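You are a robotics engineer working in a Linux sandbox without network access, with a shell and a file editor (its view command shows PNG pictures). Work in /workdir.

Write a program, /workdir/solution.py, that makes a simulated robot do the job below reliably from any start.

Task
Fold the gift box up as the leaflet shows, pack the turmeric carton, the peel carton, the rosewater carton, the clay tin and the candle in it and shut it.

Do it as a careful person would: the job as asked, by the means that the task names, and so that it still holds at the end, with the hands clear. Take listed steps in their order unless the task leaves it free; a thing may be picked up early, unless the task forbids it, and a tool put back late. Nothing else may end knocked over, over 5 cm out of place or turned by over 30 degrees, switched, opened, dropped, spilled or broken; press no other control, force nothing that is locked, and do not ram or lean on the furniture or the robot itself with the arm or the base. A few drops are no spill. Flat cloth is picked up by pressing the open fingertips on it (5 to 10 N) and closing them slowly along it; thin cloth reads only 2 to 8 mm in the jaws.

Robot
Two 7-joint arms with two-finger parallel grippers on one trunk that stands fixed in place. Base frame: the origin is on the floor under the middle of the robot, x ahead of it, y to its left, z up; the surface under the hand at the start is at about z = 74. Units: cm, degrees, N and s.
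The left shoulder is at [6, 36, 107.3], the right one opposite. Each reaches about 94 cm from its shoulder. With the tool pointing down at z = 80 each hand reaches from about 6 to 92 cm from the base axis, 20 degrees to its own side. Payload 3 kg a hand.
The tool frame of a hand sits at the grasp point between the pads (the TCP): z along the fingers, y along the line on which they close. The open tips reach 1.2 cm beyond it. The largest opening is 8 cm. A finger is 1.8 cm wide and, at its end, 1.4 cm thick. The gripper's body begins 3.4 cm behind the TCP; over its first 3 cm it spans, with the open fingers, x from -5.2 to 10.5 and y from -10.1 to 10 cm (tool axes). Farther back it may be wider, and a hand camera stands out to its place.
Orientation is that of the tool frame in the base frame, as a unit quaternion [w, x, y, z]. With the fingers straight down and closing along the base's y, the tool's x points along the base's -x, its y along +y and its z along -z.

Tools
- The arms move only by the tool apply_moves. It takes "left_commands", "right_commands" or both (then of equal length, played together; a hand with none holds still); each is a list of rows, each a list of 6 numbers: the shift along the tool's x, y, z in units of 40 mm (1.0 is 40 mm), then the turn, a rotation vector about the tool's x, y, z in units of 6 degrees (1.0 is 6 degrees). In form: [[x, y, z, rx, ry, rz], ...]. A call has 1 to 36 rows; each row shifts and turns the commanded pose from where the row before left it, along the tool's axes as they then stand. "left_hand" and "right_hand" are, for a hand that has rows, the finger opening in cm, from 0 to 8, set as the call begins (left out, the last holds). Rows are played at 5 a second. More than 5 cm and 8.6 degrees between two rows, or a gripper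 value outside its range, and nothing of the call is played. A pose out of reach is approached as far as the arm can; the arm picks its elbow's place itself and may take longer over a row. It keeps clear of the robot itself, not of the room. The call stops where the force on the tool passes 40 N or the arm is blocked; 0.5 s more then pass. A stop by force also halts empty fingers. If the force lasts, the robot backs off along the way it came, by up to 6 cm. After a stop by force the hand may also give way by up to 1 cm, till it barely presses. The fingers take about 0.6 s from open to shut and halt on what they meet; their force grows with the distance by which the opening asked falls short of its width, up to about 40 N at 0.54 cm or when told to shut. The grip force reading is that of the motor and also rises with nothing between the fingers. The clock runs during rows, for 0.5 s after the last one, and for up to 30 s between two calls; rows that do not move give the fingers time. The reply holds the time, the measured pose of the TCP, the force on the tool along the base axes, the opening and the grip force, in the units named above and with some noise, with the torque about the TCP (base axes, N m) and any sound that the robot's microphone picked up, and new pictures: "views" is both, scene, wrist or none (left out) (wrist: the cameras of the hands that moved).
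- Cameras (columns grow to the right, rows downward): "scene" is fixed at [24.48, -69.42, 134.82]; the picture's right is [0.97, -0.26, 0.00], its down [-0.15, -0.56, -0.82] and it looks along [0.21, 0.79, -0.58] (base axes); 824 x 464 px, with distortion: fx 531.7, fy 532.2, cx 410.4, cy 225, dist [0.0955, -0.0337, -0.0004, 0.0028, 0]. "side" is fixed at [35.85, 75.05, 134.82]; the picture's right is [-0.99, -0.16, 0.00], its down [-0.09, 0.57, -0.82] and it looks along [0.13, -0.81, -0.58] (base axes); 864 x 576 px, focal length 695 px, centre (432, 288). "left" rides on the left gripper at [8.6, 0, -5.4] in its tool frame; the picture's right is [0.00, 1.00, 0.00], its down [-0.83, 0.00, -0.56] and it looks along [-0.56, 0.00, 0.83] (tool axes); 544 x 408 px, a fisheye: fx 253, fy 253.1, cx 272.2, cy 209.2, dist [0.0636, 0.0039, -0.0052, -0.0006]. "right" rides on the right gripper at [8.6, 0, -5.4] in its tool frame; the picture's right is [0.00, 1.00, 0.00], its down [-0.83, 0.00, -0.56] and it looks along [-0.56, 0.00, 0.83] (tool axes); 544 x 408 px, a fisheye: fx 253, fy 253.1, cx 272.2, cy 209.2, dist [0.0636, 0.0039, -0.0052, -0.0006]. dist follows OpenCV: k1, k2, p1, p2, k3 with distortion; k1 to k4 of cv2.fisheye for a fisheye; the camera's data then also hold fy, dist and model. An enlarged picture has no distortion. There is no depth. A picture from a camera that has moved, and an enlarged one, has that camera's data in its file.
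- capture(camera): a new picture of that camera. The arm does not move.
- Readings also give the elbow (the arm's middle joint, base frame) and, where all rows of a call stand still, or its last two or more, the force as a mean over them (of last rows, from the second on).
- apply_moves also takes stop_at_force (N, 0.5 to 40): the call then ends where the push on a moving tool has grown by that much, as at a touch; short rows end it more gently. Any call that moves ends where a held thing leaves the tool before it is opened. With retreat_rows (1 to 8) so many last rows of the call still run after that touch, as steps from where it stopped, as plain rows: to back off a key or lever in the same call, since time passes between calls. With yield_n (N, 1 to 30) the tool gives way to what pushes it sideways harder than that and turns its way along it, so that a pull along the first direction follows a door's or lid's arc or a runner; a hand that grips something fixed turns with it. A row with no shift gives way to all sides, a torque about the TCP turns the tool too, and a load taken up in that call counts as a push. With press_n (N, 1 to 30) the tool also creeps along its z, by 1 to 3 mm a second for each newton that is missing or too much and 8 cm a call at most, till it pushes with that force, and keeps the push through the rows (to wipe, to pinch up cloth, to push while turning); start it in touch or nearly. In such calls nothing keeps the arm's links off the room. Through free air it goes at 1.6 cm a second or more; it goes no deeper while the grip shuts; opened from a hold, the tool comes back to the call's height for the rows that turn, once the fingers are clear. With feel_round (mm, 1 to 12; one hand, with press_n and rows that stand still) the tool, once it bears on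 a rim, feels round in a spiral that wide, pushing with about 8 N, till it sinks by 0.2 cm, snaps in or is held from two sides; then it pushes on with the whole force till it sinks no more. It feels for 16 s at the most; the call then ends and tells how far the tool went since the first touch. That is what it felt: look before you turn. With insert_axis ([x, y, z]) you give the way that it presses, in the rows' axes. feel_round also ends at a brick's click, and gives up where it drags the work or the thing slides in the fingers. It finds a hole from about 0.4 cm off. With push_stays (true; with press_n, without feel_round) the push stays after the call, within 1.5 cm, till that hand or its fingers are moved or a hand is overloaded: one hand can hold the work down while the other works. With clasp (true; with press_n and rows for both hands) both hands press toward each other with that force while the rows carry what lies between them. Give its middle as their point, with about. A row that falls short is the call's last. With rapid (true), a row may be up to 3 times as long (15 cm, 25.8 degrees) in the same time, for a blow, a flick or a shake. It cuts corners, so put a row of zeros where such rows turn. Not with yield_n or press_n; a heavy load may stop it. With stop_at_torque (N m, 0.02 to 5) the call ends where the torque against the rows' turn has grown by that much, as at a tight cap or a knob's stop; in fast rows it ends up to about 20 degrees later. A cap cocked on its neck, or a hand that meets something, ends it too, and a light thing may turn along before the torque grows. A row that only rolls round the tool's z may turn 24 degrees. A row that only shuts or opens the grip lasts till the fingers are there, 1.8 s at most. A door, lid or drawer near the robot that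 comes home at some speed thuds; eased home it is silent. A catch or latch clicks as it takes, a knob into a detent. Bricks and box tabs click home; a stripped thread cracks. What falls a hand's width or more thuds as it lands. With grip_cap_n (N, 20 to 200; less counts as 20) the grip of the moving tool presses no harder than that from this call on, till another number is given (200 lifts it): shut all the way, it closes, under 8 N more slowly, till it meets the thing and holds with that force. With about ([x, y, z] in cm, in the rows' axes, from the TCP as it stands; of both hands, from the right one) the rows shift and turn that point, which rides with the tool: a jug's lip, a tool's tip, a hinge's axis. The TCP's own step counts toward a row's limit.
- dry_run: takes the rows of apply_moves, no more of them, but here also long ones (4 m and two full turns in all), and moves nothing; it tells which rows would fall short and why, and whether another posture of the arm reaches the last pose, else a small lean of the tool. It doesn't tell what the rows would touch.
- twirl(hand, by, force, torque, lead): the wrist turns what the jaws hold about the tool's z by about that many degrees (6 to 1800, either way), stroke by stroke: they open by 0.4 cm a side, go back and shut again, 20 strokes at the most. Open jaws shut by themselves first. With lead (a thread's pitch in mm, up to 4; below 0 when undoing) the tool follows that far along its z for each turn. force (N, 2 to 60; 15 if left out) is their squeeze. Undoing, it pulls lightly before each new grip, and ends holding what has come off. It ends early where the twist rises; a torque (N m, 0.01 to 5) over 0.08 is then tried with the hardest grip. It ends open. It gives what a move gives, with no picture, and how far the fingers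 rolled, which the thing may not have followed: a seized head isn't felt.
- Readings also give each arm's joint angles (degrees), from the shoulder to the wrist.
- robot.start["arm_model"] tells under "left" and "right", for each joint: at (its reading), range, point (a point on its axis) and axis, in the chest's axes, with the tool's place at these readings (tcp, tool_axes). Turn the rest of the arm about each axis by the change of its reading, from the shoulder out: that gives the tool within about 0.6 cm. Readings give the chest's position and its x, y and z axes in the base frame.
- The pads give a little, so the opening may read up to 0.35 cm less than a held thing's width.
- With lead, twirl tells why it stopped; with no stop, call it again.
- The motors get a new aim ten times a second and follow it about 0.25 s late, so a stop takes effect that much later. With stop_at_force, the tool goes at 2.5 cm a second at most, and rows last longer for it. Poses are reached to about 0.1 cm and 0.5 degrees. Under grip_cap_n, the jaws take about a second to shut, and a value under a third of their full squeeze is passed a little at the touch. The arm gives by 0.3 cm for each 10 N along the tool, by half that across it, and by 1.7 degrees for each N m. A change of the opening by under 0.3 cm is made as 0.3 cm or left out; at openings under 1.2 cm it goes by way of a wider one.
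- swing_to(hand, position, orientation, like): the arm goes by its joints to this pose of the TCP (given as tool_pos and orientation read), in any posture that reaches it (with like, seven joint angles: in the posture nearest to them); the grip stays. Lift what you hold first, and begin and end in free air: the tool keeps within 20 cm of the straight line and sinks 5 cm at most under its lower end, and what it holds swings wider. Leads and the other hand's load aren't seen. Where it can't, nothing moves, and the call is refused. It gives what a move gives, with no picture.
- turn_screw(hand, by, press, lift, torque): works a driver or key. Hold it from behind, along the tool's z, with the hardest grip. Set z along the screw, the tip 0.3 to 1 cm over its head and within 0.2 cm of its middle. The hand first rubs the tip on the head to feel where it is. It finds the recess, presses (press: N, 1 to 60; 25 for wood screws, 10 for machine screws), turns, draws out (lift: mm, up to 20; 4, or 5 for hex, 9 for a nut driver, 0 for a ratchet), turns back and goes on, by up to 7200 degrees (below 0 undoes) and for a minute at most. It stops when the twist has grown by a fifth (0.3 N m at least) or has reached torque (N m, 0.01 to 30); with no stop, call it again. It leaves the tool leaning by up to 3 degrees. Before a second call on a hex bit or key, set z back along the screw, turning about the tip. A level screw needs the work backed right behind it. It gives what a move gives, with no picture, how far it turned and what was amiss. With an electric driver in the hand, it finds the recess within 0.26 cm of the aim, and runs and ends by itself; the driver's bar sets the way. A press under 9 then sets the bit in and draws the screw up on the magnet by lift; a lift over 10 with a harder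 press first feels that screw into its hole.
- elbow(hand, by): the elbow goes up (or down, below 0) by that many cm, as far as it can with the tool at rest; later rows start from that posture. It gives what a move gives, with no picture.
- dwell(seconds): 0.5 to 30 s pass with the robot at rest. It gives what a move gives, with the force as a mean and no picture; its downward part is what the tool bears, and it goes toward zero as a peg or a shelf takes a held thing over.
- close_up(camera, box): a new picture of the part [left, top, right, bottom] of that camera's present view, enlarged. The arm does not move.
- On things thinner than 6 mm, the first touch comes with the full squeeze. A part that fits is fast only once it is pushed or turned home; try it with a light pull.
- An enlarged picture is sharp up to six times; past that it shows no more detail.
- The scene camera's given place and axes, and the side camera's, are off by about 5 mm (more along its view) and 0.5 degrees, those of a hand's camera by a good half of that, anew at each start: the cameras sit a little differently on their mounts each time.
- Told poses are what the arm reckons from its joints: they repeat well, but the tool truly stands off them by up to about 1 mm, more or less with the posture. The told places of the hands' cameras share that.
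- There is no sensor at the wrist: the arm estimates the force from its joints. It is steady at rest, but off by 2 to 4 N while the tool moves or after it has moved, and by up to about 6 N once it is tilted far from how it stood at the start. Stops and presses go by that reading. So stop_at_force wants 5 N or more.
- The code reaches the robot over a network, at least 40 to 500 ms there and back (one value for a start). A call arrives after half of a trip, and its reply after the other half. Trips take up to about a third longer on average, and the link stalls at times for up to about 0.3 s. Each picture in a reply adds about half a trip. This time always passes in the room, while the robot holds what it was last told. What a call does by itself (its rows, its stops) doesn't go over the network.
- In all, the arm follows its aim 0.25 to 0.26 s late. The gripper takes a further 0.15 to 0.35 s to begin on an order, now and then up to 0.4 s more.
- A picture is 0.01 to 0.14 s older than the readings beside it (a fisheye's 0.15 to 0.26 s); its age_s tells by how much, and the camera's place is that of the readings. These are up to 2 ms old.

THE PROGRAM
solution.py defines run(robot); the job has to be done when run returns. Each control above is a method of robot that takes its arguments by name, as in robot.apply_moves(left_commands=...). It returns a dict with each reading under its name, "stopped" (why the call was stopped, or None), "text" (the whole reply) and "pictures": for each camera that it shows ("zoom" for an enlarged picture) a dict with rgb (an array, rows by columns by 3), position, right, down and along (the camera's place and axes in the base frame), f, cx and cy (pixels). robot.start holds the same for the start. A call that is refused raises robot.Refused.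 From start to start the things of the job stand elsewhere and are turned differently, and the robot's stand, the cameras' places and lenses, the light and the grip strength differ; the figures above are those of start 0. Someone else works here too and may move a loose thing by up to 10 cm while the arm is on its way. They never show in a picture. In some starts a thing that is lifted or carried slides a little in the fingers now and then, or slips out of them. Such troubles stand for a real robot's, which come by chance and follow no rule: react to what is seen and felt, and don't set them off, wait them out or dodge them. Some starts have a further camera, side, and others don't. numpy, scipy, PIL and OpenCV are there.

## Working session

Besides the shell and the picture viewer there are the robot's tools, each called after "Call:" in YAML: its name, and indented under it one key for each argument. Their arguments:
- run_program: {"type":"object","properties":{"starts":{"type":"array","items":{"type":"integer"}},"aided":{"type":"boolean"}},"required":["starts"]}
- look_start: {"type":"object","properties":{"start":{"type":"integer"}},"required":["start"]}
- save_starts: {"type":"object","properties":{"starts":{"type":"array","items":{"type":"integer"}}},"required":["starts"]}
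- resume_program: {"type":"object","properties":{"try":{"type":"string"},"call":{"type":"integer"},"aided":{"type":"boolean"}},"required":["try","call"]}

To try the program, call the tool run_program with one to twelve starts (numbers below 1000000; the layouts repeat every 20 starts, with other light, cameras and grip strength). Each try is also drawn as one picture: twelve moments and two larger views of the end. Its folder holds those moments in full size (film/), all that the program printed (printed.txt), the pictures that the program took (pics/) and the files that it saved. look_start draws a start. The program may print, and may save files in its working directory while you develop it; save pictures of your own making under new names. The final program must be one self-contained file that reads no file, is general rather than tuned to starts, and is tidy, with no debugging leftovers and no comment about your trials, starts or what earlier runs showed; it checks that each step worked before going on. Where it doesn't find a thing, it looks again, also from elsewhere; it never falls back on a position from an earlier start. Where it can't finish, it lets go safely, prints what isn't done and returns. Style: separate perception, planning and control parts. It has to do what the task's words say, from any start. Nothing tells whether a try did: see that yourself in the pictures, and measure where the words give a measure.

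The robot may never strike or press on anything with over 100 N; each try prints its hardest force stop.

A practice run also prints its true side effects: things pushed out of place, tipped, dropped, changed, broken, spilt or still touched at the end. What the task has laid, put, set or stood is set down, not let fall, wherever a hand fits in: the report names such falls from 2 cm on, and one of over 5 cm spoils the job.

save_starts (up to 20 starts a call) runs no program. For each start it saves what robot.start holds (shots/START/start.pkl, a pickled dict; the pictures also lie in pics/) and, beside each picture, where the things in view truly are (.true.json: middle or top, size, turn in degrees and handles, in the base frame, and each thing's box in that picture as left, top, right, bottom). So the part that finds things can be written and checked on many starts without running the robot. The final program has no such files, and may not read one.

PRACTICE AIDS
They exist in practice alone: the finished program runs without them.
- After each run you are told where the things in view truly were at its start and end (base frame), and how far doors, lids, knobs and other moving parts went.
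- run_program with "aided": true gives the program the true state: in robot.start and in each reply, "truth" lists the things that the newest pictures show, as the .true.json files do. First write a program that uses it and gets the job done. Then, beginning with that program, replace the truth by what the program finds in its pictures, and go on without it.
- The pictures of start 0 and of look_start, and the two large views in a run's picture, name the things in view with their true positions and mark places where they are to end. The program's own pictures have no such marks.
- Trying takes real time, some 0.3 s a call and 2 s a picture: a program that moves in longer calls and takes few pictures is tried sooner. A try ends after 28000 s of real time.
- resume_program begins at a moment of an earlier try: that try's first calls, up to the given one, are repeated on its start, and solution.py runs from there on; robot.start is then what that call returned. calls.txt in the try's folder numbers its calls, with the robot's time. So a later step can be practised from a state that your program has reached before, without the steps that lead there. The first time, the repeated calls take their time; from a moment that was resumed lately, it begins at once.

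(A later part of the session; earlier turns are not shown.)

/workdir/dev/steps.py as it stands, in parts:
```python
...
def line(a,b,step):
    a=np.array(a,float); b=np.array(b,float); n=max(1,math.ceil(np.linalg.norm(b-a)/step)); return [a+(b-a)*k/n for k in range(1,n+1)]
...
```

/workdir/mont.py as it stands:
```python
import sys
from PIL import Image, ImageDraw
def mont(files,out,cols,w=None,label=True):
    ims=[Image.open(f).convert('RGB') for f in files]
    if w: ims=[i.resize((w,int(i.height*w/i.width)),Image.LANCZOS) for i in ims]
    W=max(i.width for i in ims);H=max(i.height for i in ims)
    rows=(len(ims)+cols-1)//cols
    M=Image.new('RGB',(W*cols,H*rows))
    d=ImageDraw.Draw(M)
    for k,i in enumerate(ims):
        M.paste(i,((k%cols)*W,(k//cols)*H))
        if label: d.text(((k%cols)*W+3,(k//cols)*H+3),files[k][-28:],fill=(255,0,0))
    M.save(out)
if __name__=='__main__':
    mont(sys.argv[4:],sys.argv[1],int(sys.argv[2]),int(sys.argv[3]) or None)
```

```bash
cd /workdir && ls runs | tail -14 && cat dev/e33.py dev/e38.py dev/e39.py && ls runs/051_start3 runs/051_start3/film && cat runs/051_start3/calls.txt | cut -c1-110 | awk 'NR%6==1' | head -60
```

```text
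038_start3
039_start3
040_start3
041_start3
042_start3
043_start3
044_start3
045_start3
046_start3
047_start3
048_start3
049_start3
050_start3
051_start3
def run(robot):
    g=Rig(robot); B=BF((37.7,-.2),-6.8)
    away(g,B,-1,u=5); away(g,B,1,u=5)
    for s in(1,-1):
        hold1(g,B,-s,(20.8,-s*5),-U,-s*V); st(g,B,'hold',HAND[-s])
        pad_lift(g,B,s,(21.6,s*7.7,0),s*V,4.1,-U)
        if g.truth[('left' if s>0 else 'right')+' lid wing']['now']>25: over_x(g,B,s,(21,s*7.7,0),s*V,4.1,165,5)
        away(g,B,s,u=15); away(g,B,-s,u=15)
    s=1
    grab_front(g,B,-s,v=1,ln=18); st(g,B,'grab',HAND[-s])
    pad_lift(g,B,s,(25.98,0,0),U,3.92,s*V,op=8,rock=True)
    if g.truth['lid flap']['now']>25: on_pad(g,B,s,(25.98,0,0),U,3.92,s*V,8,52,168,5)
    g.cap('scene'); st(g,B,'end')
def run(robot):
    g=Rig(robot); B=BF((37.65,-.15),-6.8)
    s=1
    if g.last["time_s"]<1: away(g,B,-1,u=15); away(g,B,1,u=15); grab_front(g,B,-s,v=1,ln=18); g.truth['lid flap']=g.truth['lid']={'centre':B.o+99,'pivot':B.o+99,'now':0}
    raise_flap(g,B,s,v=3)
    away(g,B,s,u=15)
    p,R=g.cmd['right']; mv(g,'right',[(p+B.R@U*9,R)],step=1); B=BF(B.P((9,0,0)),B.deg)
    unpinch(g,B,-s); g.cap('scene'); st(g,B,'packed')
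    side_brace(g,B,-s); st(g,B,'brace',HAND[-s])
    tuck(g,B,s)
def run(robot):
    g=Rig(robot); B=BF((46.6,-1.2),-6.8)
    s=1
    if g.last["time_s"]<1: away(g,B,-1,u=15); away(g,B,1,u=15); grab_front(g,B,-s,v=1,ln=18); unpinch(g,B,-s); g.truth['lid']={'now':0}
    grab_front(g,B,-s,v=1,ln=18); B=carry(g,B,'right',(45,-3),18); unpinch(g,B,-s)
    side_brace(g,B,-s,depth=1.05); st(g,B,'brace',HAND[-s])
    tuck(g,B,s)
runs/051_start3:
calls.txt
film
film.png
pics
printed.txt
solution.py

runs/051_start3/film:
00_637s.png
01_637s.png
02_637s.png
03_637s.png
04_637s.png
05_673s.png
06_673s.png
07_681s.png
08_681s.png
09_681s.png
10_702s.png
11_702s.png
1 2.0 s apply_moves
7 27.0 s apply_moves
13 46.8 s apply_moves
19 71.1 s apply_moves
25 88.1 s apply_moves
31 101.1 s apply_moves
37 111.2 s apply_moves
43 129.4 s capture
49 152.9 s dwell
55 168.7 s apply_moves
61 195.8 s apply_moves
67 212.3 s apply_moves
73 228.6 s apply_moves
79 256.4 s apply_moves
85 275.6 s apply_moves
91 287.1 s apply_moves
97 299.1 s apply_moves
103 314.1 s apply_moves
109 324.6 s apply_moves
115 333.2 s apply_moves
121 343.9 s capture
127 351.6 s apply_moves
133 362.9 s apply_moves
139 389.9 s apply_moves
145 412.2 s apply_moves
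151 433.7 s apply_moves
157 460.5 s apply_moves
163 472.0 s apply_moves
169 493.3 s apply_moves
175 522.3 s dwell
181 539.1 s apply_moves
187 562.7 s apply_moves
193 585.0 s apply_moves
199 599.6 s apply_moves
205 611.7 s apply_moves
211 621.4 s apply_moves
217 637.3 s apply_moves
223 646.8 s apply_moves
229 661.2 s apply_moves
235 673.2 s apply_moves
241 701.8 s dwell
```

```bash
cd /workdir && for f in dev/e1[0-8].py dev/e2[0-9].py dev/e3[0-2].py; do echo "== $f"; cat $f; done | cut -c1-230 | head -220
```

```text
== dev/e10.py
import pickle
def run(robot):
    g=Rig(robot)
    cam=robot.start['pictures']['scene']; C=np.array(cam['position']); A=np.array(cam['along'])
    P=C+A*55+np.array([0,0,-6]); print(C,A,P)
    out=[]
    for k,(ang,op) in enumerate(((0,8),(90,8),(180,0),(-90,0))):
        z=np.array(cam['down'])*1.0
        x=rot(z,ang)@np.array(-A)
        R=frame(z,x)
        try: g.swing('right',P,R)
        except robot.Refused as e: print('refused',ang,e); continue
        g.go(ro=op,hold=4)
        p,R=g.pose('right')
        r=g.zoom('scene',p-R[:,2]*6,17)
        out.append((p,R,r['pictures']['zoom']))
    pickle.dump(out,open('hand.pkl','wb'))
== dev/e11.py
def run(robot):
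    g=Rig(robot); B=BF((45.15,-0.75),-6)
    park(g,B,-1); sides(g,B)
    g.cap('scene'); st(g,B,'sides')
== dev/e12.py
def run(robot):
    g=Rig(robot); B=BF((45.35,-0.68),-6); s=1
    plough(g,B,s,(0,s*8.15,0),s*V,4.85,7,138,s*V,log=True)
    park(g,B,-1); s=-1
    hold(g,B,-s,(0,-s*5.3),lean(-s*V,12),U,-s*V); st(g,B,'hold',HAND[-s])
    plough(g,B,s,(0,s*8.15,0),s*V,4.85,7,138,s*V)
    g.cap('scene'); st(g,B,'sides')
== dev/e13.py
def run(robot):
    g=Rig(robot); B=BF((45.35,-0.72),-6); s=-1; h='right'
    c=np.array((0,s*8.15,0)); o=s*V; tl=10; w=4.85; cam=o
    X=lambda x,z:B.at(c+o*x+UP*z,lean(o,tl),np.cross(o,UP),cam,(-.9,0,1.2))
    z0=1.8*sd(tl); st(g,B,'s','left','right'); J(g)
    for x,z in((.6,.6),(.6,.3),(.6,.1),(.6,0),(.3,0),(0,0),(-.18,0)):
        mv(g,h,[X(w+x,z0+z)],step=.3,hold=1); st(g,B,'s','left','right')
    J(g)
== dev/e14.py
def run(robot):
    g=Rig(robot); B=BF((45.15,-0.75),-6)
    away(g,B,-1)
    side(g,B,-1); away(g,B,1)
    side(g,B,1); away(g,B,1)
    g.cap('scene'); st(g,B,'sides')
    ears(g,B,[(1,-1)],log=True)
    g.cap('scene'); st(g,B,'ears')
== dev/e15.py
import re
def run(robot):
    g=Rig(robot); B=BF((45.15,-0.75),-6)
    travel(g,'right',B.at((0,-20,12),-UP,V,-U))
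    first=True
    for name,L,Rr in (('Lu12 Rpad',(lean(V,12),U,V),(lean(-V,2),V,-U)),('Lu12 Rx10',(lean(V,12),U,V),(lean(-V,10),U,-V)),('Lv0 Rv0',(-UP,V,U),(-UP,V,-U)),('Lv30 Ru',(lean(U,30),V,U),(-UP,U,-V))):
        travel(g,'right',B.at((0,-20,10),*Rr),8,z=84)
        travel(g,'left',B.at((0,5.5,10),*L),0,z=84)
        for du in(0,-4,-7,-10,-13):
            vs=np.arange(-18,9,.8)
            r=dry(g,'right',[B.at((du,v,10),*Rr) for v in vs])
            if first: print({k:v for k,v in r.items()}); first=False
            m=re.search(r'rows? (\d+)',r['text'])
            print(name,du,m and round(vs[int(m.group(1))-1],1),r['text'][:110].replace('\n',' '))
== dev/e16.py
import re,pickle
def run(robot):
    g=Rig(robot); B=BF((45.15,-0.75),-6); out=[]
    travel(g,'right',B.at((0,-20,12),-UP,V,-U))
    for name,L,Rr,op in (('Lu12 Rpad',(lean(V,12),U,V),(lean(-V,2),V,-U),8),('Lu12 Rx10',(lean(V,12),U,V),(lean(-V,10),U,-V),0),('Lv0 Rv0',(-UP,V,U),(-UP,V,-U),0),('Lv30 Ru',(lean(U,30),V,U),(-UP,U,-V),8)):
        travel(g,'right',B.at((0,-20,10),*Rr),op,z=84)
        travel(g,'left',B.at((0,5.5,10),*L),0,z=84)
        for du in(0,-5,-10):
            travel(g,'right',B.at((du,-18,10),*Rr),z=80)
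            r=mv(g,'right',[B.at((du,6,10),*Rr)],step=.7,stop_at_force=8)
            p,R=g.pose('right'); q=B.inv(p+R[:,2]*1.2)
            print(name,du,q,'stopped' if r['stopped'] else 'free',g.force('right'),g.force('left'))
            out.append((name,du,q,r['stopped'],g.last['left_joint angles'],g.last['right_joint angles'],op))
            g.sync('right'); mv(g,'right',[B.at((du,-18,10),*Rr)]); g.sync('right')
    pickle.dump(out,open('clear.pkl','wb'))
== dev/e17.py
import re,pickle
def run(robot):
    g=Rig(robot); B=BF((45.15,-0.75),-6)
    p,R=g.pose('right'); J(g)
    for d in((0,0,-1),(0,1,0),(-1,0,0),(1,0,0),(0,0,1),(0,-1,0)):
        r=dry(g,'right',[(p+B.R@np.array(d)*k*.5,R) for k in range(1,20)]); print(d,r['text'][:330])
    T=B.at((-5.3,-13.3,1.5),lean(-V,2.4),-V,-U,(0,4,1.2))
    print(dry(g,'right',[T])['text'])
    print(dry(g,'right',[(p+B.R@np.array((0,-5,0)),R),(T[0]+B.R@np.array((0,-5,0)),T[1])]+[(T[0]+B.R@np.array((0,k,0)),T[1]) for k in range(-4,8)])['text'])
== dev/e18.py
import re,pickle
def run(robot):
    global hgap
    hg=hgap; hgap=lambda *a:9
    g=Rig(robot); out=[]; rng=np.random.default_rng(1)
    def ori(s):
        k=rng.integers(3); cam=[-U,s*V,U][k]; y=U if k==1 else V
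        a=rng.uniform(-110,110); return lean(s*V*cd(a)+U*sd(a),rng.uniform(0,22)),y,cam
    for i in range(22):
        B=BF((rng.uniform(42,56),rng.uniform(-6,6)),rng.uniform(-25,25)); s=[1,-1][i%2]; h,k=HAND[s],HAND[-s]
        Rr=ori(-s)
        travel(g,k,B.at((4,-s*22,12),*Rr),0,z=84)
        travel(g,h,B.at((0,s*5,10),*ori(s)),0,z=84)
        for j in range(4):
            du,dz=rng.uniform(-13,13),rng.uniform(-2,12)
            travel(g,k,B.at((du,-s*21,10+dz),*Rr),z=80)
            path=[]
            for v in np.arange(-19,8,1.):
                q=B.at((du,s*v,10+dz),*Rr); a,b=(g.cmd[h],q) if s>0 else (q,g.cmd[h])
                if hg(a,0,b,0)<.5: break
                path.append(q)
            if not path: continue
            r=mv(g,k,path)
            e=np.linalg.norm(g.pose(k)[0]-path[-1][0])
            out.append((e>.3,r['stopped'],g.last['left_joint angles'],g.last['right_joint angles']))
            g.sync(k); mv(g,k,[B.at((du,-s*21,10+dz),*Rr)]); g.sync(k)
        mv(g,h,[(g.cmd[h][0]+V*s*14,g.cmd[h][1])])
    pickle.dump(out,open('clear.pkl','wb')); print(sum(o[0] for o in out),len(out))
== dev/e20.py
def run(robot):
    g=Rig(robot); B=BF((45.25,-0.68),-6)
    hold(g,B,-1,(3.5,-4.6),lean(-V,15),U,-V,depth=.85); st(g,B,'hold','right')
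    ear2(g,B,1,-1,log=True); g.cap('scene'); st(g,B,'ear')
    away(g,B,1)
    hold(g,B,-1,(-3.5,-4.6),lean(-V,15),U,-V,depth=.85); st(g,B,'hold','right')
    ear2(g,B,1,1,wait=6); away(g,B,1); away(g,B,-1); g.cap('scene'); st(g,B,'ear')
== dev/e21.py
def run(robot):
    g=Rig(robot); B=BF((45.3,-0.7),-6)
    hold(g,B,1,(3.5,4.6),lean(V,15),U,V,depth=.6)
    ear2(g,B,-1,-1,wait=14)
    away(g,B,-1)
    hold(g,B,1,(-3.5,4.6),lean(V,15),U,V,depth=.6); st(g,B,'hold','left')
    ear2(g,B,-1,1,wait=30); away(g,B,-1); away(g,B,1); g.note(robot.dwell(seconds=10)); g.cap('scene'); st(g,B,'ear')
== dev/e22.py
def run(robot):
    g=Rig(robot); g.cap('scene'); B=tbox(g); B=BF((45.22,0.28),-8.2)
    pinch(g,B,1,4.3,a=80,pitch=20); st(g,B,'pinch','left')
    h='right'; w=10.05; c=np.array((-7.4,-1,0)); o=-U
    T=lambda r,z,tl=2.4:B.at(c+o*r+UP*z,lean(o,tl),o,-V,(0,4,1.2))
    travel(g,h,T(w+.4,1.5),8)
    mv(g,h,[T(*q) for q in line((w+.4,1.5),(w+.4,.2),.4)+line((w+.4,.2),(w+.35,0),.1)+line((w+.35,0),(w-.1,0),.06)],hold=1); st(g,B,'edge',h,'left')
    path=[T(w-.1-.25*min(z,1)-z*z/(2*w),z) for z in np.arange(.1,2.05,.1)]
    mv(g,h,path); st(g,B,'lift',h,'left')
    path=[T((w-.45)*cd(a)-.01*(a-12),(w-.45)*sd(a)-.15,2.4+12*(a-12)/48) for a in np.arange(14,60.1,3)]
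    mv(g,h,path); st(g,B,'lifted',h,'left'); look(g,B,'z')
    p,R=g.cmd[h]; mv(g,h,[(p-B.R@U*3,R),(p-B.R@U*5+UP*2,R)],step=1); st(g,B,'off',h,'left'); look(g,B,'z')
== dev/e23.py
def run(robot):
    g=Rig(robot); g.cap('scene'); B=BF((45.22,0.28),-8.2)
    pinch(g,B,1,4.3,a=80,pitch=20); st(g,B,'pinch','left')
    front(g,B,-1)
== dev/e24.py
def press_over(g,B,s,top,wait,u=-2.6,r=3.7,tl=10):
    h=HAND[s]; c=np.array((u,s*8.15,0)); o=s*V; w=4.85
    X=lambda x,z:B.at(c+o*x+UP*z,lean(o,tl),np.cross(o,UP),o,(-.9,0,1.2))
    A=lambda a:X(r*cd(a)+.15*sd(a),.15+r*sd(a)-.15*cd(a)+.3*np.clip((a-150)/30,0,1))
    travel(g,h,X(4,3.6),0,z=81)
    mv(g,h,[A(a) for a in np.arange(80,141,6)],step=.6); st(g,B,'140',h)
    for a in range(150,top+1,10):
        mv(g,h,[A(a-5),A(a)],step=.25); st(g,B,str(a),h)
    if wait: g.note(g.r.dwell(seconds=wait)); st(g,B,'dwell',h)
    mv(g,h,[A(a) for a in np.arange(top,75,-12)]+[X(3.5,5)],step=1.2); away(g,B,s); g.cap('scene'); st(g,B,'off',h)
def run(robot):
    g=Rig(robot); B=BF((45.25,-0.68),-6)
    g.cmd['right']=(g.cmd['right'][0]-UP*1.0,g.cmd['right'][1])
    press_over(g,B,1,180,0)
    hold(g,B,1,(0,4.6),lean(V,15),U,V,depth=.85) if 0 else None
    press_over(g,B,1,180,10)
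== dev/e25.py
def run(robot):
    g=Rig(robot); B=BF((45.3,-0.75),-6); g.cmd['right']=(g.cmd['right'][0]-UP*1.0,g.cmd['right'][1])
    away(g,B,-1)
    hold(g,B,1,(0,4.2),lean(V,8),U,V,depth=.7); st(g,B,'hold','left')
    press_over(g,B,-1,157,10); away(g,B,1)
    for s,b0 in((-1,-10),(1,-32)):
        hold(g,B,-s,(20,-s*9.5),lean(-s*V,10),U,-s*V,depth=.6); st(g,B,'hold',HAND[-s])
        ear3(g,B,s,1,b0,wait=10); ear3(g,B,s,-1,b0,wait=3); away(g,B,s); away(g,B,-s)
    g.cap('scene'); st(g,B,'ears'); print(g.truth['gift box'])
== dev/e26.py
def run(robot):
    g=Rig(robot); B=BF((45.3,-0.72),-6)
    pinch(g,B,-1,0,a0=79,a=91,pre=0); unpinch(g,B,-1); st(g,B,'up'); away(g,B,-1)
    pinch(g,B,1,4.3,a0=79,a=89,pitch=20); st(g,B,'pinch','left')
    front(g,B,-1)
== dev/e27.py
def run(robot):
    g=Rig(robot); B=BF((45.3,-0.72),-6)
    mv(g,'left',[wall_pose(B,1,4.3,89,2.4,U,20)]*4,0,grip_cap_n=200)
    mv(g,'left',[wall_pose(B,1,4.3,89,1.8,U,20)]); st(g,B,'pinch','left')
    front(g,B,-1)
== dev/e28.py
def run(robot):
    g=Rig(robot); B=BF((45.3,-0.85),-6); s=-1; v=4; h='right'
    O=lambda x,z,op,tl:B.at((-7.4+x,s*v,.15+z),lean(-U,tl),U,s*V,(0,-op/2,1.2))
    mv(g,h,[O(-.15,1.9,2.3,0)]*4+[O(-.15,.8,2.3,0)],2.3,step=.4); st(g,B,'low',h)
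    for f in (20,30,200):
        mv(g,h,[O(-.15,.8,1.4,0)]*8,0,grip_cap_n=f,step=.5); st(g,B,'click',h); print(g.last['right_gripper_force'])
    look(g,B,'z',half=8)
    p,R=g.cmd[h]; mv(g,h,[(p,R)]*3+[(p+UP*6,R)],4,step=1.5); away(g,B,-1); look(g,B,'z')
== dev/e29.py
def run(robot):
    g=Rig(robot); B=BF((45.4,-1.2),-6)
    grab_front(g,B,-1); st(g,B,'grab','right'); B=BF(B.P((-8,0,0)),-6)
    mv(g,'right',[front_pose(B,-1,4,2.1)],step=1.5); unpinch(g,B,-1); st(g,B,'slid','right')
    away(g,B,-1,u=15); away(g,B,1,u=15)
    wing(g,B,-1); away(g,B,-1,u=15); away(g,B,1,u=15)
    wing(g,B,1); away(g,B,-1,u=15); away(g,B,1,u=15); g.cap('scene'); st(g,B,'wings')
== dev/e30.py
def run(robot):
    g=Rig(robot); B=BF((37.7,-.2),-6.8)
    for s in(-1,1):
        hold(g,B,-s,(20.5,-s*4.0),lean(-s*V,15),U,-s*V,depth=.85); st(g,B,'hold',HAND[-s])
        lift_x(g,B,s,(20.3,s*7.7,0),s*V,4.1,log=(6,14,24,40),pen=.6)
        if g.truth[('left' if s>0 else 'right')+' lid wing']['now']>20: on_x(g,B,s,(20.3,s*7.7,0),s*V,4.1,178,5)
        away(g,B,-1,u=15); away(g,B,1,u=15)
    g.cap('scene'); st(g,B,'wings')
== dev/e31.py
def run(robot):
```

View /workdir/runs/051_start3/film.png

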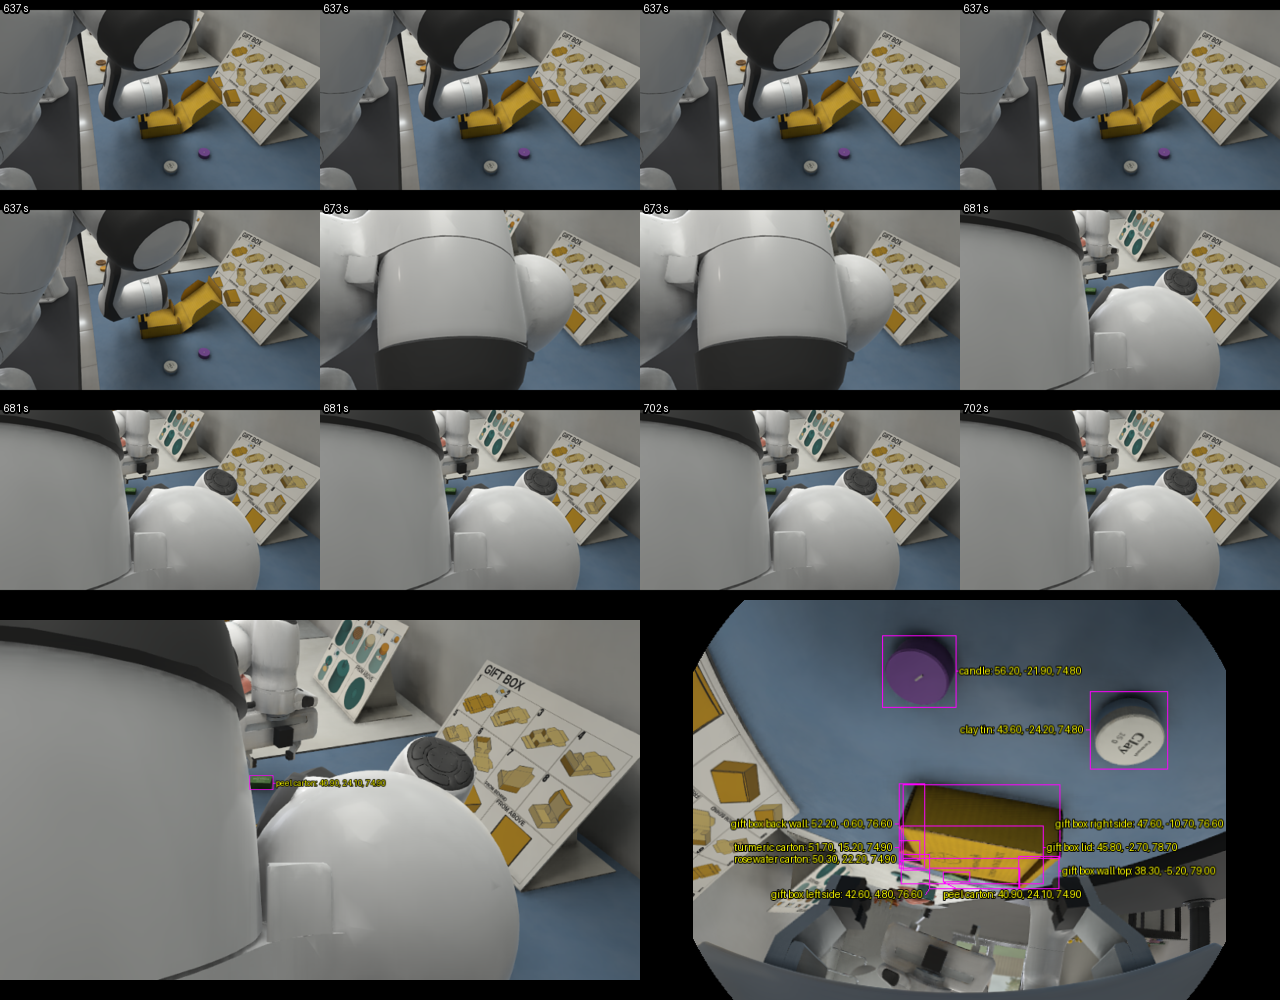

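View /workdir/v/leaf.png

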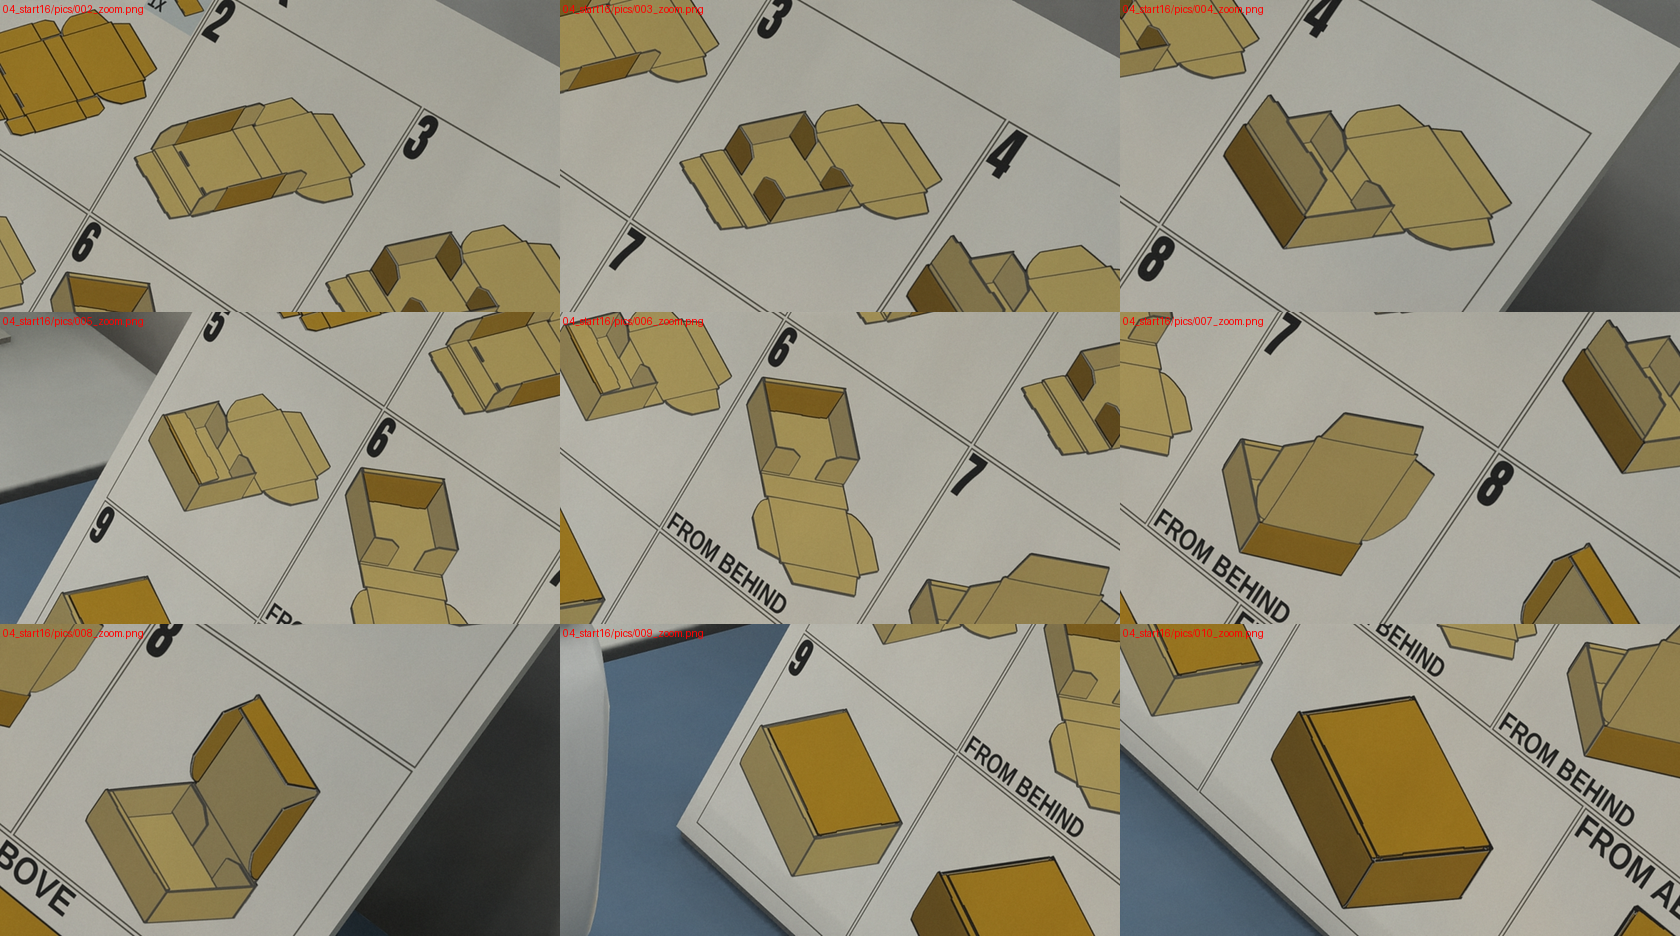

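```bash
cd /workdir && python3 mont.py v/all.png 4 420 $(for i in $(seq 0 19); do echo shots/$i/pics/*scene.png; done) && python3 - <<'E'
import json,glob,pickle
for n in range(20):
    T={}
    for f in glob.glob(f'shots/{n}/pics/*.true.json'):
        for t in json.load(open(f))['things']: T[t['name']]=t
    s=pickle.load(open(f'shots/{n}/start.pkl','rb'))
    o=[]
    for k,t in T.items():
        if k.startswith('gift box '): continue
        c=t.get('centre') or t.get('top'); o.append(f"{k.split()[0][:4]}({c[0]:.0f},{c[1]:.0f},{c[2]:.1f};{t.get('yaw',0):.0f})")
    print(n,' '.join(sorted(o)),'|',[round(x) for x in s['left_tool_pos']],[round(x) for x in s['right_tool_pos']],[round(x,1) for x in s['chest position']],'side' in s['pictures'])
print(json.dumps(T['gift box'])); print(json.dumps(T.get('gift box lid'))); print(json.dumps(T.get('candle')))
print({k:(v if k!='rgb' else v.shape) for k,v in s['pictures']['left'].items()})
E
```

```text
0 cand(38,-24,74.8;-138) clay(29,-25,74.8;159) gift(40,-1,74.1;-72) peel(38,28,74.9;-155) rose(64,24,74.9;-172) turm(46,22,74.9;153) | [52, 25, 100] [53, -14, 106] [-0.0, 0.0, 107.3] True
1 cand(55,-26,74.8;-81) clay(38,-22,74.8;-73) gift(37,1,74.1;-106) peel(33,26,74.9;62) rose(49,31,74.9;16) turm(46,21,74.9;1) | [50, 26, 103] [58, -23, 104] [-0.0, 0.0, 107.3] True
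2 cand(52,-22,74.8;-10) clay(40,-24,74.8;122) gift(52,-3,74.1;102) peel(33,20,74.9;-126) rose(48,27,74.9;63) turm(32,10,74.9;36) | [47, 22, 104] [49, -18, 104] [-0.0, 0.0, 107.3] True
3 cand(56,-22,74.8;-135) clay(44,-24,74.8;99) gift(45,-1,74.1;-96) peel(41,24,74.9;159) rose(50,22,74.9;11) turm(52,15,74.9;-16) | [47, 22, 103] [50, -24, 105] [-0.0, -0.0, 107.3] True
4 cand(32,-18,74.8;134) clay(56,-21,74.8;-142) gift(41,-0,74.1;-103) peel(49,26,74.9;19) rose(41,19,74.9;56) turm(55,16,74.9;-69) | [46, 26, 106] [57, -19, 107] [0.0, 0.0, 107.3] True
5 cand(62,-22,74.8;-109) clay(50,-20,74.8;38) dish(52,48,75.4;-90) gift(45,-2,74.1;-82) peel(35,24,74.9;78) rose(30,16,74.9;2) turm(51,24,74.9;115) | [56, 26, 103] [57, -21, 104] [-0.0, -0.0, 107.3] True
6 cand(52,-37,74.8;170) clay(51,-28,74.8;-95) dish(52,48,75.4;-90) gift(44,-5,74.1;-110) loof(42,46,74.5;-90) peel(64,6,74.9;140) rose(41,26,74.9;-5) turm(29,17,74.9;-65) | [57, 25, 105] [58, -37, 102] [-0.0, 0.0, 107.3] True
7 cand(40,-39,74.8;-106) clay(50,-40,74.8;16) gift(43,-11,74.1;-95) peel(43,22,74.9;134) rose(31,10,74.9;-106) turm(45,10,74.9;49) | [59, 12, 101] [51, -43, 101] [-0.0, -0.0, 107.3] True
8 cand(39,-21,74.8;-159) clay(48,-29,74.8;-133) gift(55,-6,74.1;78) peel(43,24,74.9;-35) rose(52,16,74.9;-41) turm(29,23,74.9;-116) | [59, 28, 104] [46, -24, 104] [-0.0, -0.0, 107.3] True
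9 cand(34,-29,74.8;-166) clay(29,-19,74.8;-143) dish(52,54,75.4;-90) gift(45,-4,74.1;-102) loof(42,50,74.5;-90) peel(55,31,74.9;178) rose(64,12,74.9;143) turm(32,30,74.9;-131) | [59, 30, 97] [63, -18, 105] [0.0, 0.0, 107.3] True
10 cand(42,-21,74.8;-163) clay(30,-17,74.8;-6) dish(52,54,75.4;-90) gift(44,-2,74.1;-106) peel(45,21,74.9;70) rose(32,24,74.9;-128) turm(42,31,74.9;96) | [60, 32, 108] [56, -21, 107] [0.0, 0.0, 107.3] True
11 cand(52,-18,74.8;-148) clay(29,-12,74.8;10) dish(52,64,75.4;-90) gift(47,6,74.1;-84) loof(42,60,74.5;-90) peel(49,24,74.9;35) rose(63,26,74.9;26) turm(51,40,74.9;95) | [47, 37, 99] [67, -17, 104] [0.0, 0.0, 107.3] True
12 cand(33,-39,74.8;27) clay(46,-30,74.8;81) gift(42,-9,74.1;-90) peel(34,10,74.9;-48) rose(52,17,74.9;-21) turm(32,24,74.9;34) | [57, 18, 108] [54, -33, 104] [0.0, -0.0, 107.3] True
13 cand(60,-26,74.8;-73) clay(46,-22,74.8;2) dish(52,54,75.4;-90) gift(40,-2,74.1;-78) peel(70,25,74.9;136) rose(49,24,74.9;-5) turm(36,18,74.9;41) | [62, 29, 102] [58, -28, 100] [0.0, 0.0, 107.3] True
14 cand(45,-28,74.8;-119) clay(30,-24,74.8;-136) gift(39,-3,74.1;-104) peel(44,18,74.9;-133) rose(40,26,74.9;-131) turm(65,15,74.9;-68) | [54, 18, 106] [62, -29, 105] [-0.0, 0.0, 107.3] True
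15 cand(58,-24,74.8;-62) clay(31,-30,74.8;-60) gift(54,1,74.1;79) peel(59,26,74.9;116) rose(40,22,74.9;74) turm(30,28,74.9;86) | [55, 25, 103] [56, -24, 104] [0.0, 0.0, 107.3] True
16 cand(63,-19,74.8;-71) clay(42,-10,74.8;-178) gift(41,9,74.1;-102) peel(65,26,74.9;26) rose(33,36,74.9;172) turm(49,37,74.9;19) | [44, 37, 106] [41, -4, 105] [-0.0, -0.0, 107.3] True
17 cand(59,-26,74.8;177) clay(44,-16,74.8;165) gift(43,5,74.1;-124) peel(32,30,74.9;98) rose(58,23,74.9;151) turm(26,17,74.9;-137) | [51, 25, 102] [52, -18, 102] [-0.0, -0.0, 107.3] True
18 cand(31,-29,74.8;-106) clay(54,-29,74.8;-17) gift(48,3,74.1;-124) peel(63,18,74.9;-126) rose(31,28,74.9;1) turm(45,33,74.9;-78) | [55, 35, 106] [58, -18, 101] [-0.0, -0.0, 107.3] True
19 box(84,-12,87.3;-94) cand(68,-19,74.8;71) clay(44,-24,74.8;-59) dish(52,44,75.4;-90) gift(38,-4,74.1;-73) loof(42,40,74.5;-90) peel(42,17,74.9;-24) rose(28,13,74.9;50) turm(58,22,74.9;-98) | [60, 23, 103] [62, -33, 101] [0.0, -0.0, 107.3] True
{"name": "gift box", "centre": [38.5, -4.2, 74.1], "size": [16.3, 14.8, 0.3], "yaw": -73.0, "tilt": 0, "foot_top_z": [74.0, 74.3], "box": [-19, -89, 169, 91]}
{"name": "gift box lid", "centre": [56.7, 1.5, 74.1], "moves": "turns", "axis": [0.3, -0.95, 0.0], "pivot": [50.1, -0.6, 74.1], "now": 0.0, "shut_open": [90.0, 0.0], "box": [55, 29, 196, 168]}
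{"name": "candle", "centre": [68.1, -19.4, 74.8], "size": [3.7, 3.7, 1.6], "yaw": 71.0, "tilt": 0, "foot_top_z": [74.0, 75.6], "box": [36, 171, 56, 193]}
{'position': array([ 51.44,  23.13, 108.15]), 'right': array([3.0e-04, 1.0e+00, 1.4e-03]), 'down': array([ 0.8266, -0.0011,  0.5629]), 'along': array([ 0.5629,  0.001 , -0.8266]), 'f': 253.0, 'cx': 272.2, 'cy': 209.2, 'fy': 253.1, 'dist': array([ 0.0636,  0.0039, -0.0052, -0.0006]), 'model': 'fisheye', 'age_s': 0.193, 'rgb': (408, 544, 3)}
```

View /workdir/v/all.png

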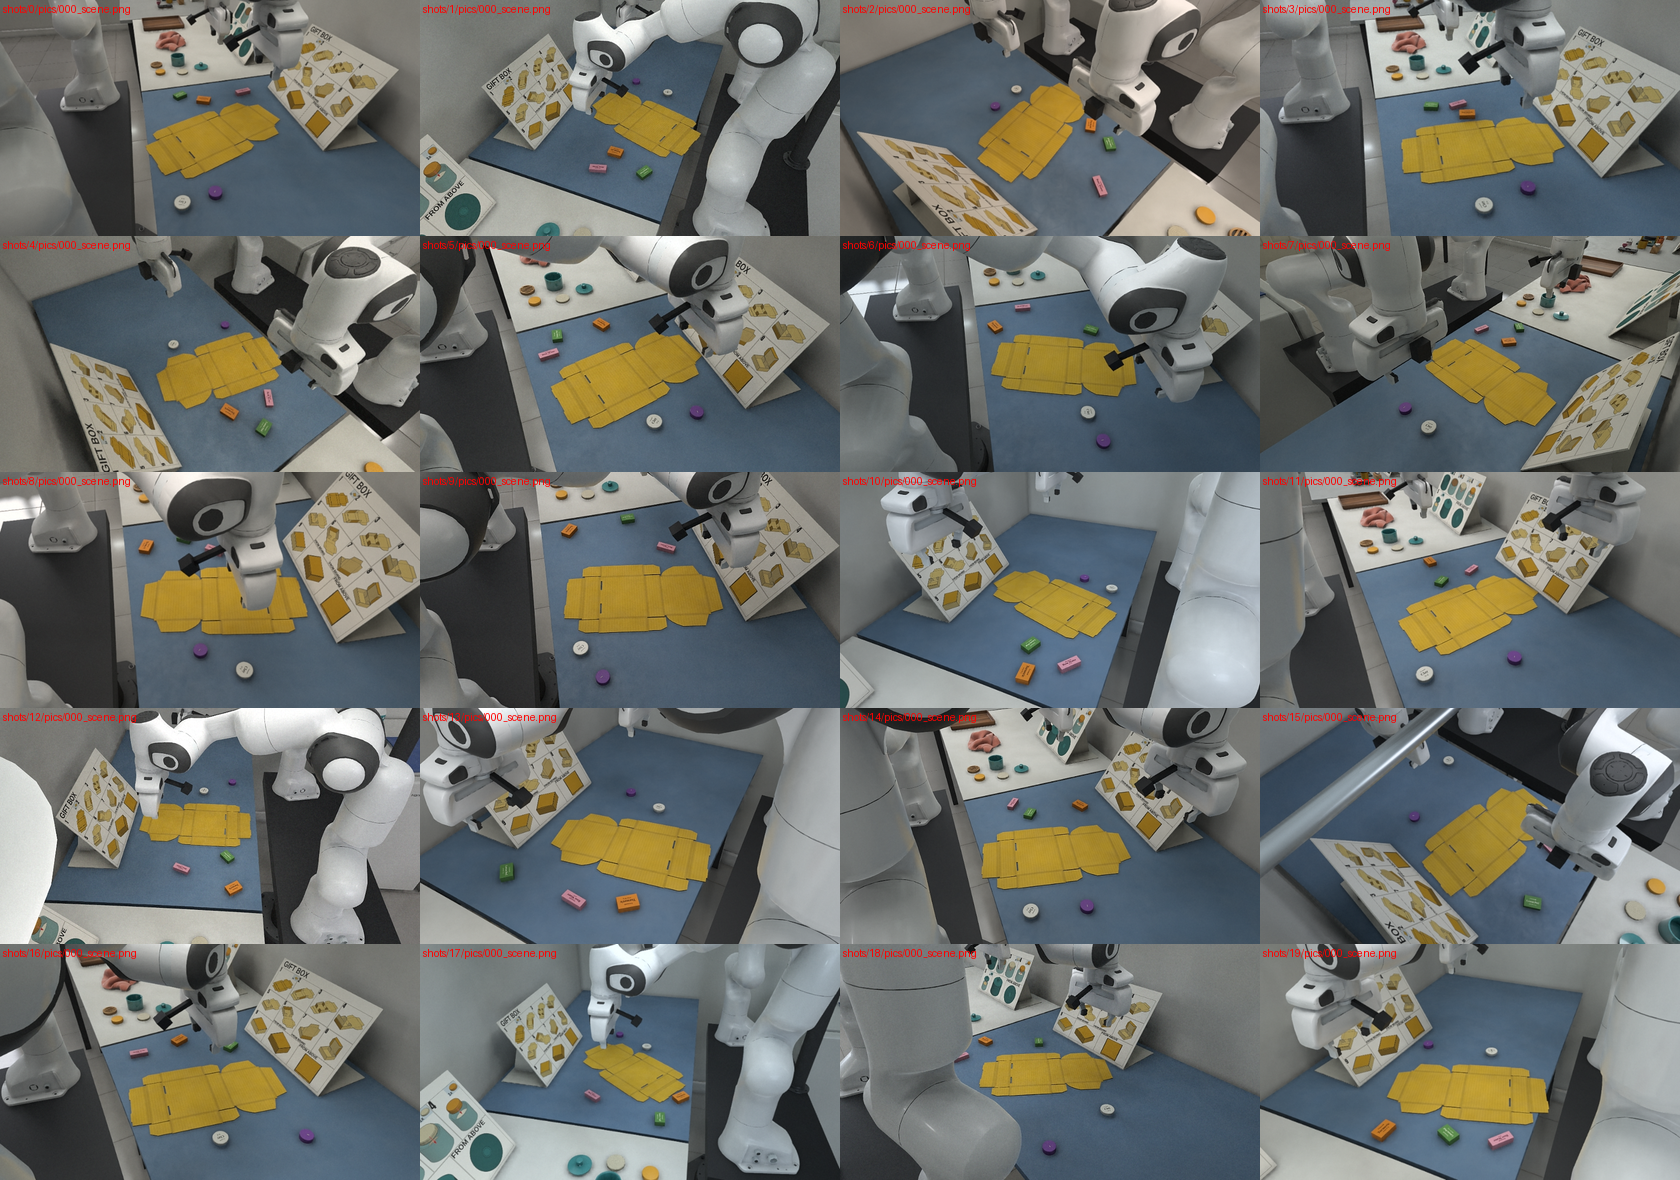

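```bash
cd /workdir && cat > dev/ortho.py <<'E'
import numpy as np, cv2, pickle, sys
def project(cam,P):
    d=P-cam['position']; x=d@cam['right']; y=d@cam['down']; z=d@cam['along']
    if cam.get('model')=='fisheye':
        r=np.hypot(x,y)+1e-9; t=np.arctan2(r,z); k=cam['dist']; s=t*(1+k[0]*t**2+k[1]*t**4+k[2]*t**6+k[3]*t**8)/r; ok=t<1.15
        a,b=x*s,y*s
    else:
        ok=z>1; z=np.maximum(z,1); a,b=x/z,y/z; ok&=a*a+b*b<1.2
        if cam.get('dist') is not None:
            k1,k2,p1,p2,k3=cam['dist']; r=a*a+b*b; s=1+k1*r+k2*r*r+k3*r**3
            a,b=a*s+2*p1*a*b+p2*(r+2*a*a),b*s+p1*(r+2*b*b)+2*p2*a*b
    return np.where(ok,cam['cx']+cam['f']*a,-9),np.where(ok,cam['cy']+cam.get('fy',cam['f'])*b,-9)
def ortho(cam,k=3,z=74):
    X,Y=np.meshgrid(np.arange(95,15,-1/k),np.arange(55,-55,-1/k),indexing='ij')
    u,v=project(cam,np.stack([X,Y,X*0+z],-1))
    return cv2.remap(cam['rgb'],u.astype('f4'),v.astype('f4'),cv2.INTER_LINEAR)
if __name__=='__main__':
    T=[]
    for n in range(20):
        s=pickle.load(open(f'shots/{n}/start.pkl','rb')); k=3
        a=ortho(s['pictures']['left']); b=ortho(s['pictures']['right']); im=np.hstack([a[:,:55*k],b[:,55*k:]]).copy()
        for x in(20,40,60,80): cv2.line(im,(0,(95-x)*k),(110*k,(95-x)*k),(255,0,0),1)
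        for y in(-40,-20,0,20,40): cv2.line(im,((55-y)*k,0),((55-y)*k,80*k),(255,0,0),1)
        cv2.putText(im,str(n),(3,16),0,.6,(255,255,0),2); T.append(im)
    cv2.imwrite('v/o.png',np.vstack([np.hstack(T[i:i+5]) for i in range(0,20,5)])[...,::-1])
E
python3 dev/ortho.py
```

```text
(no output)
```

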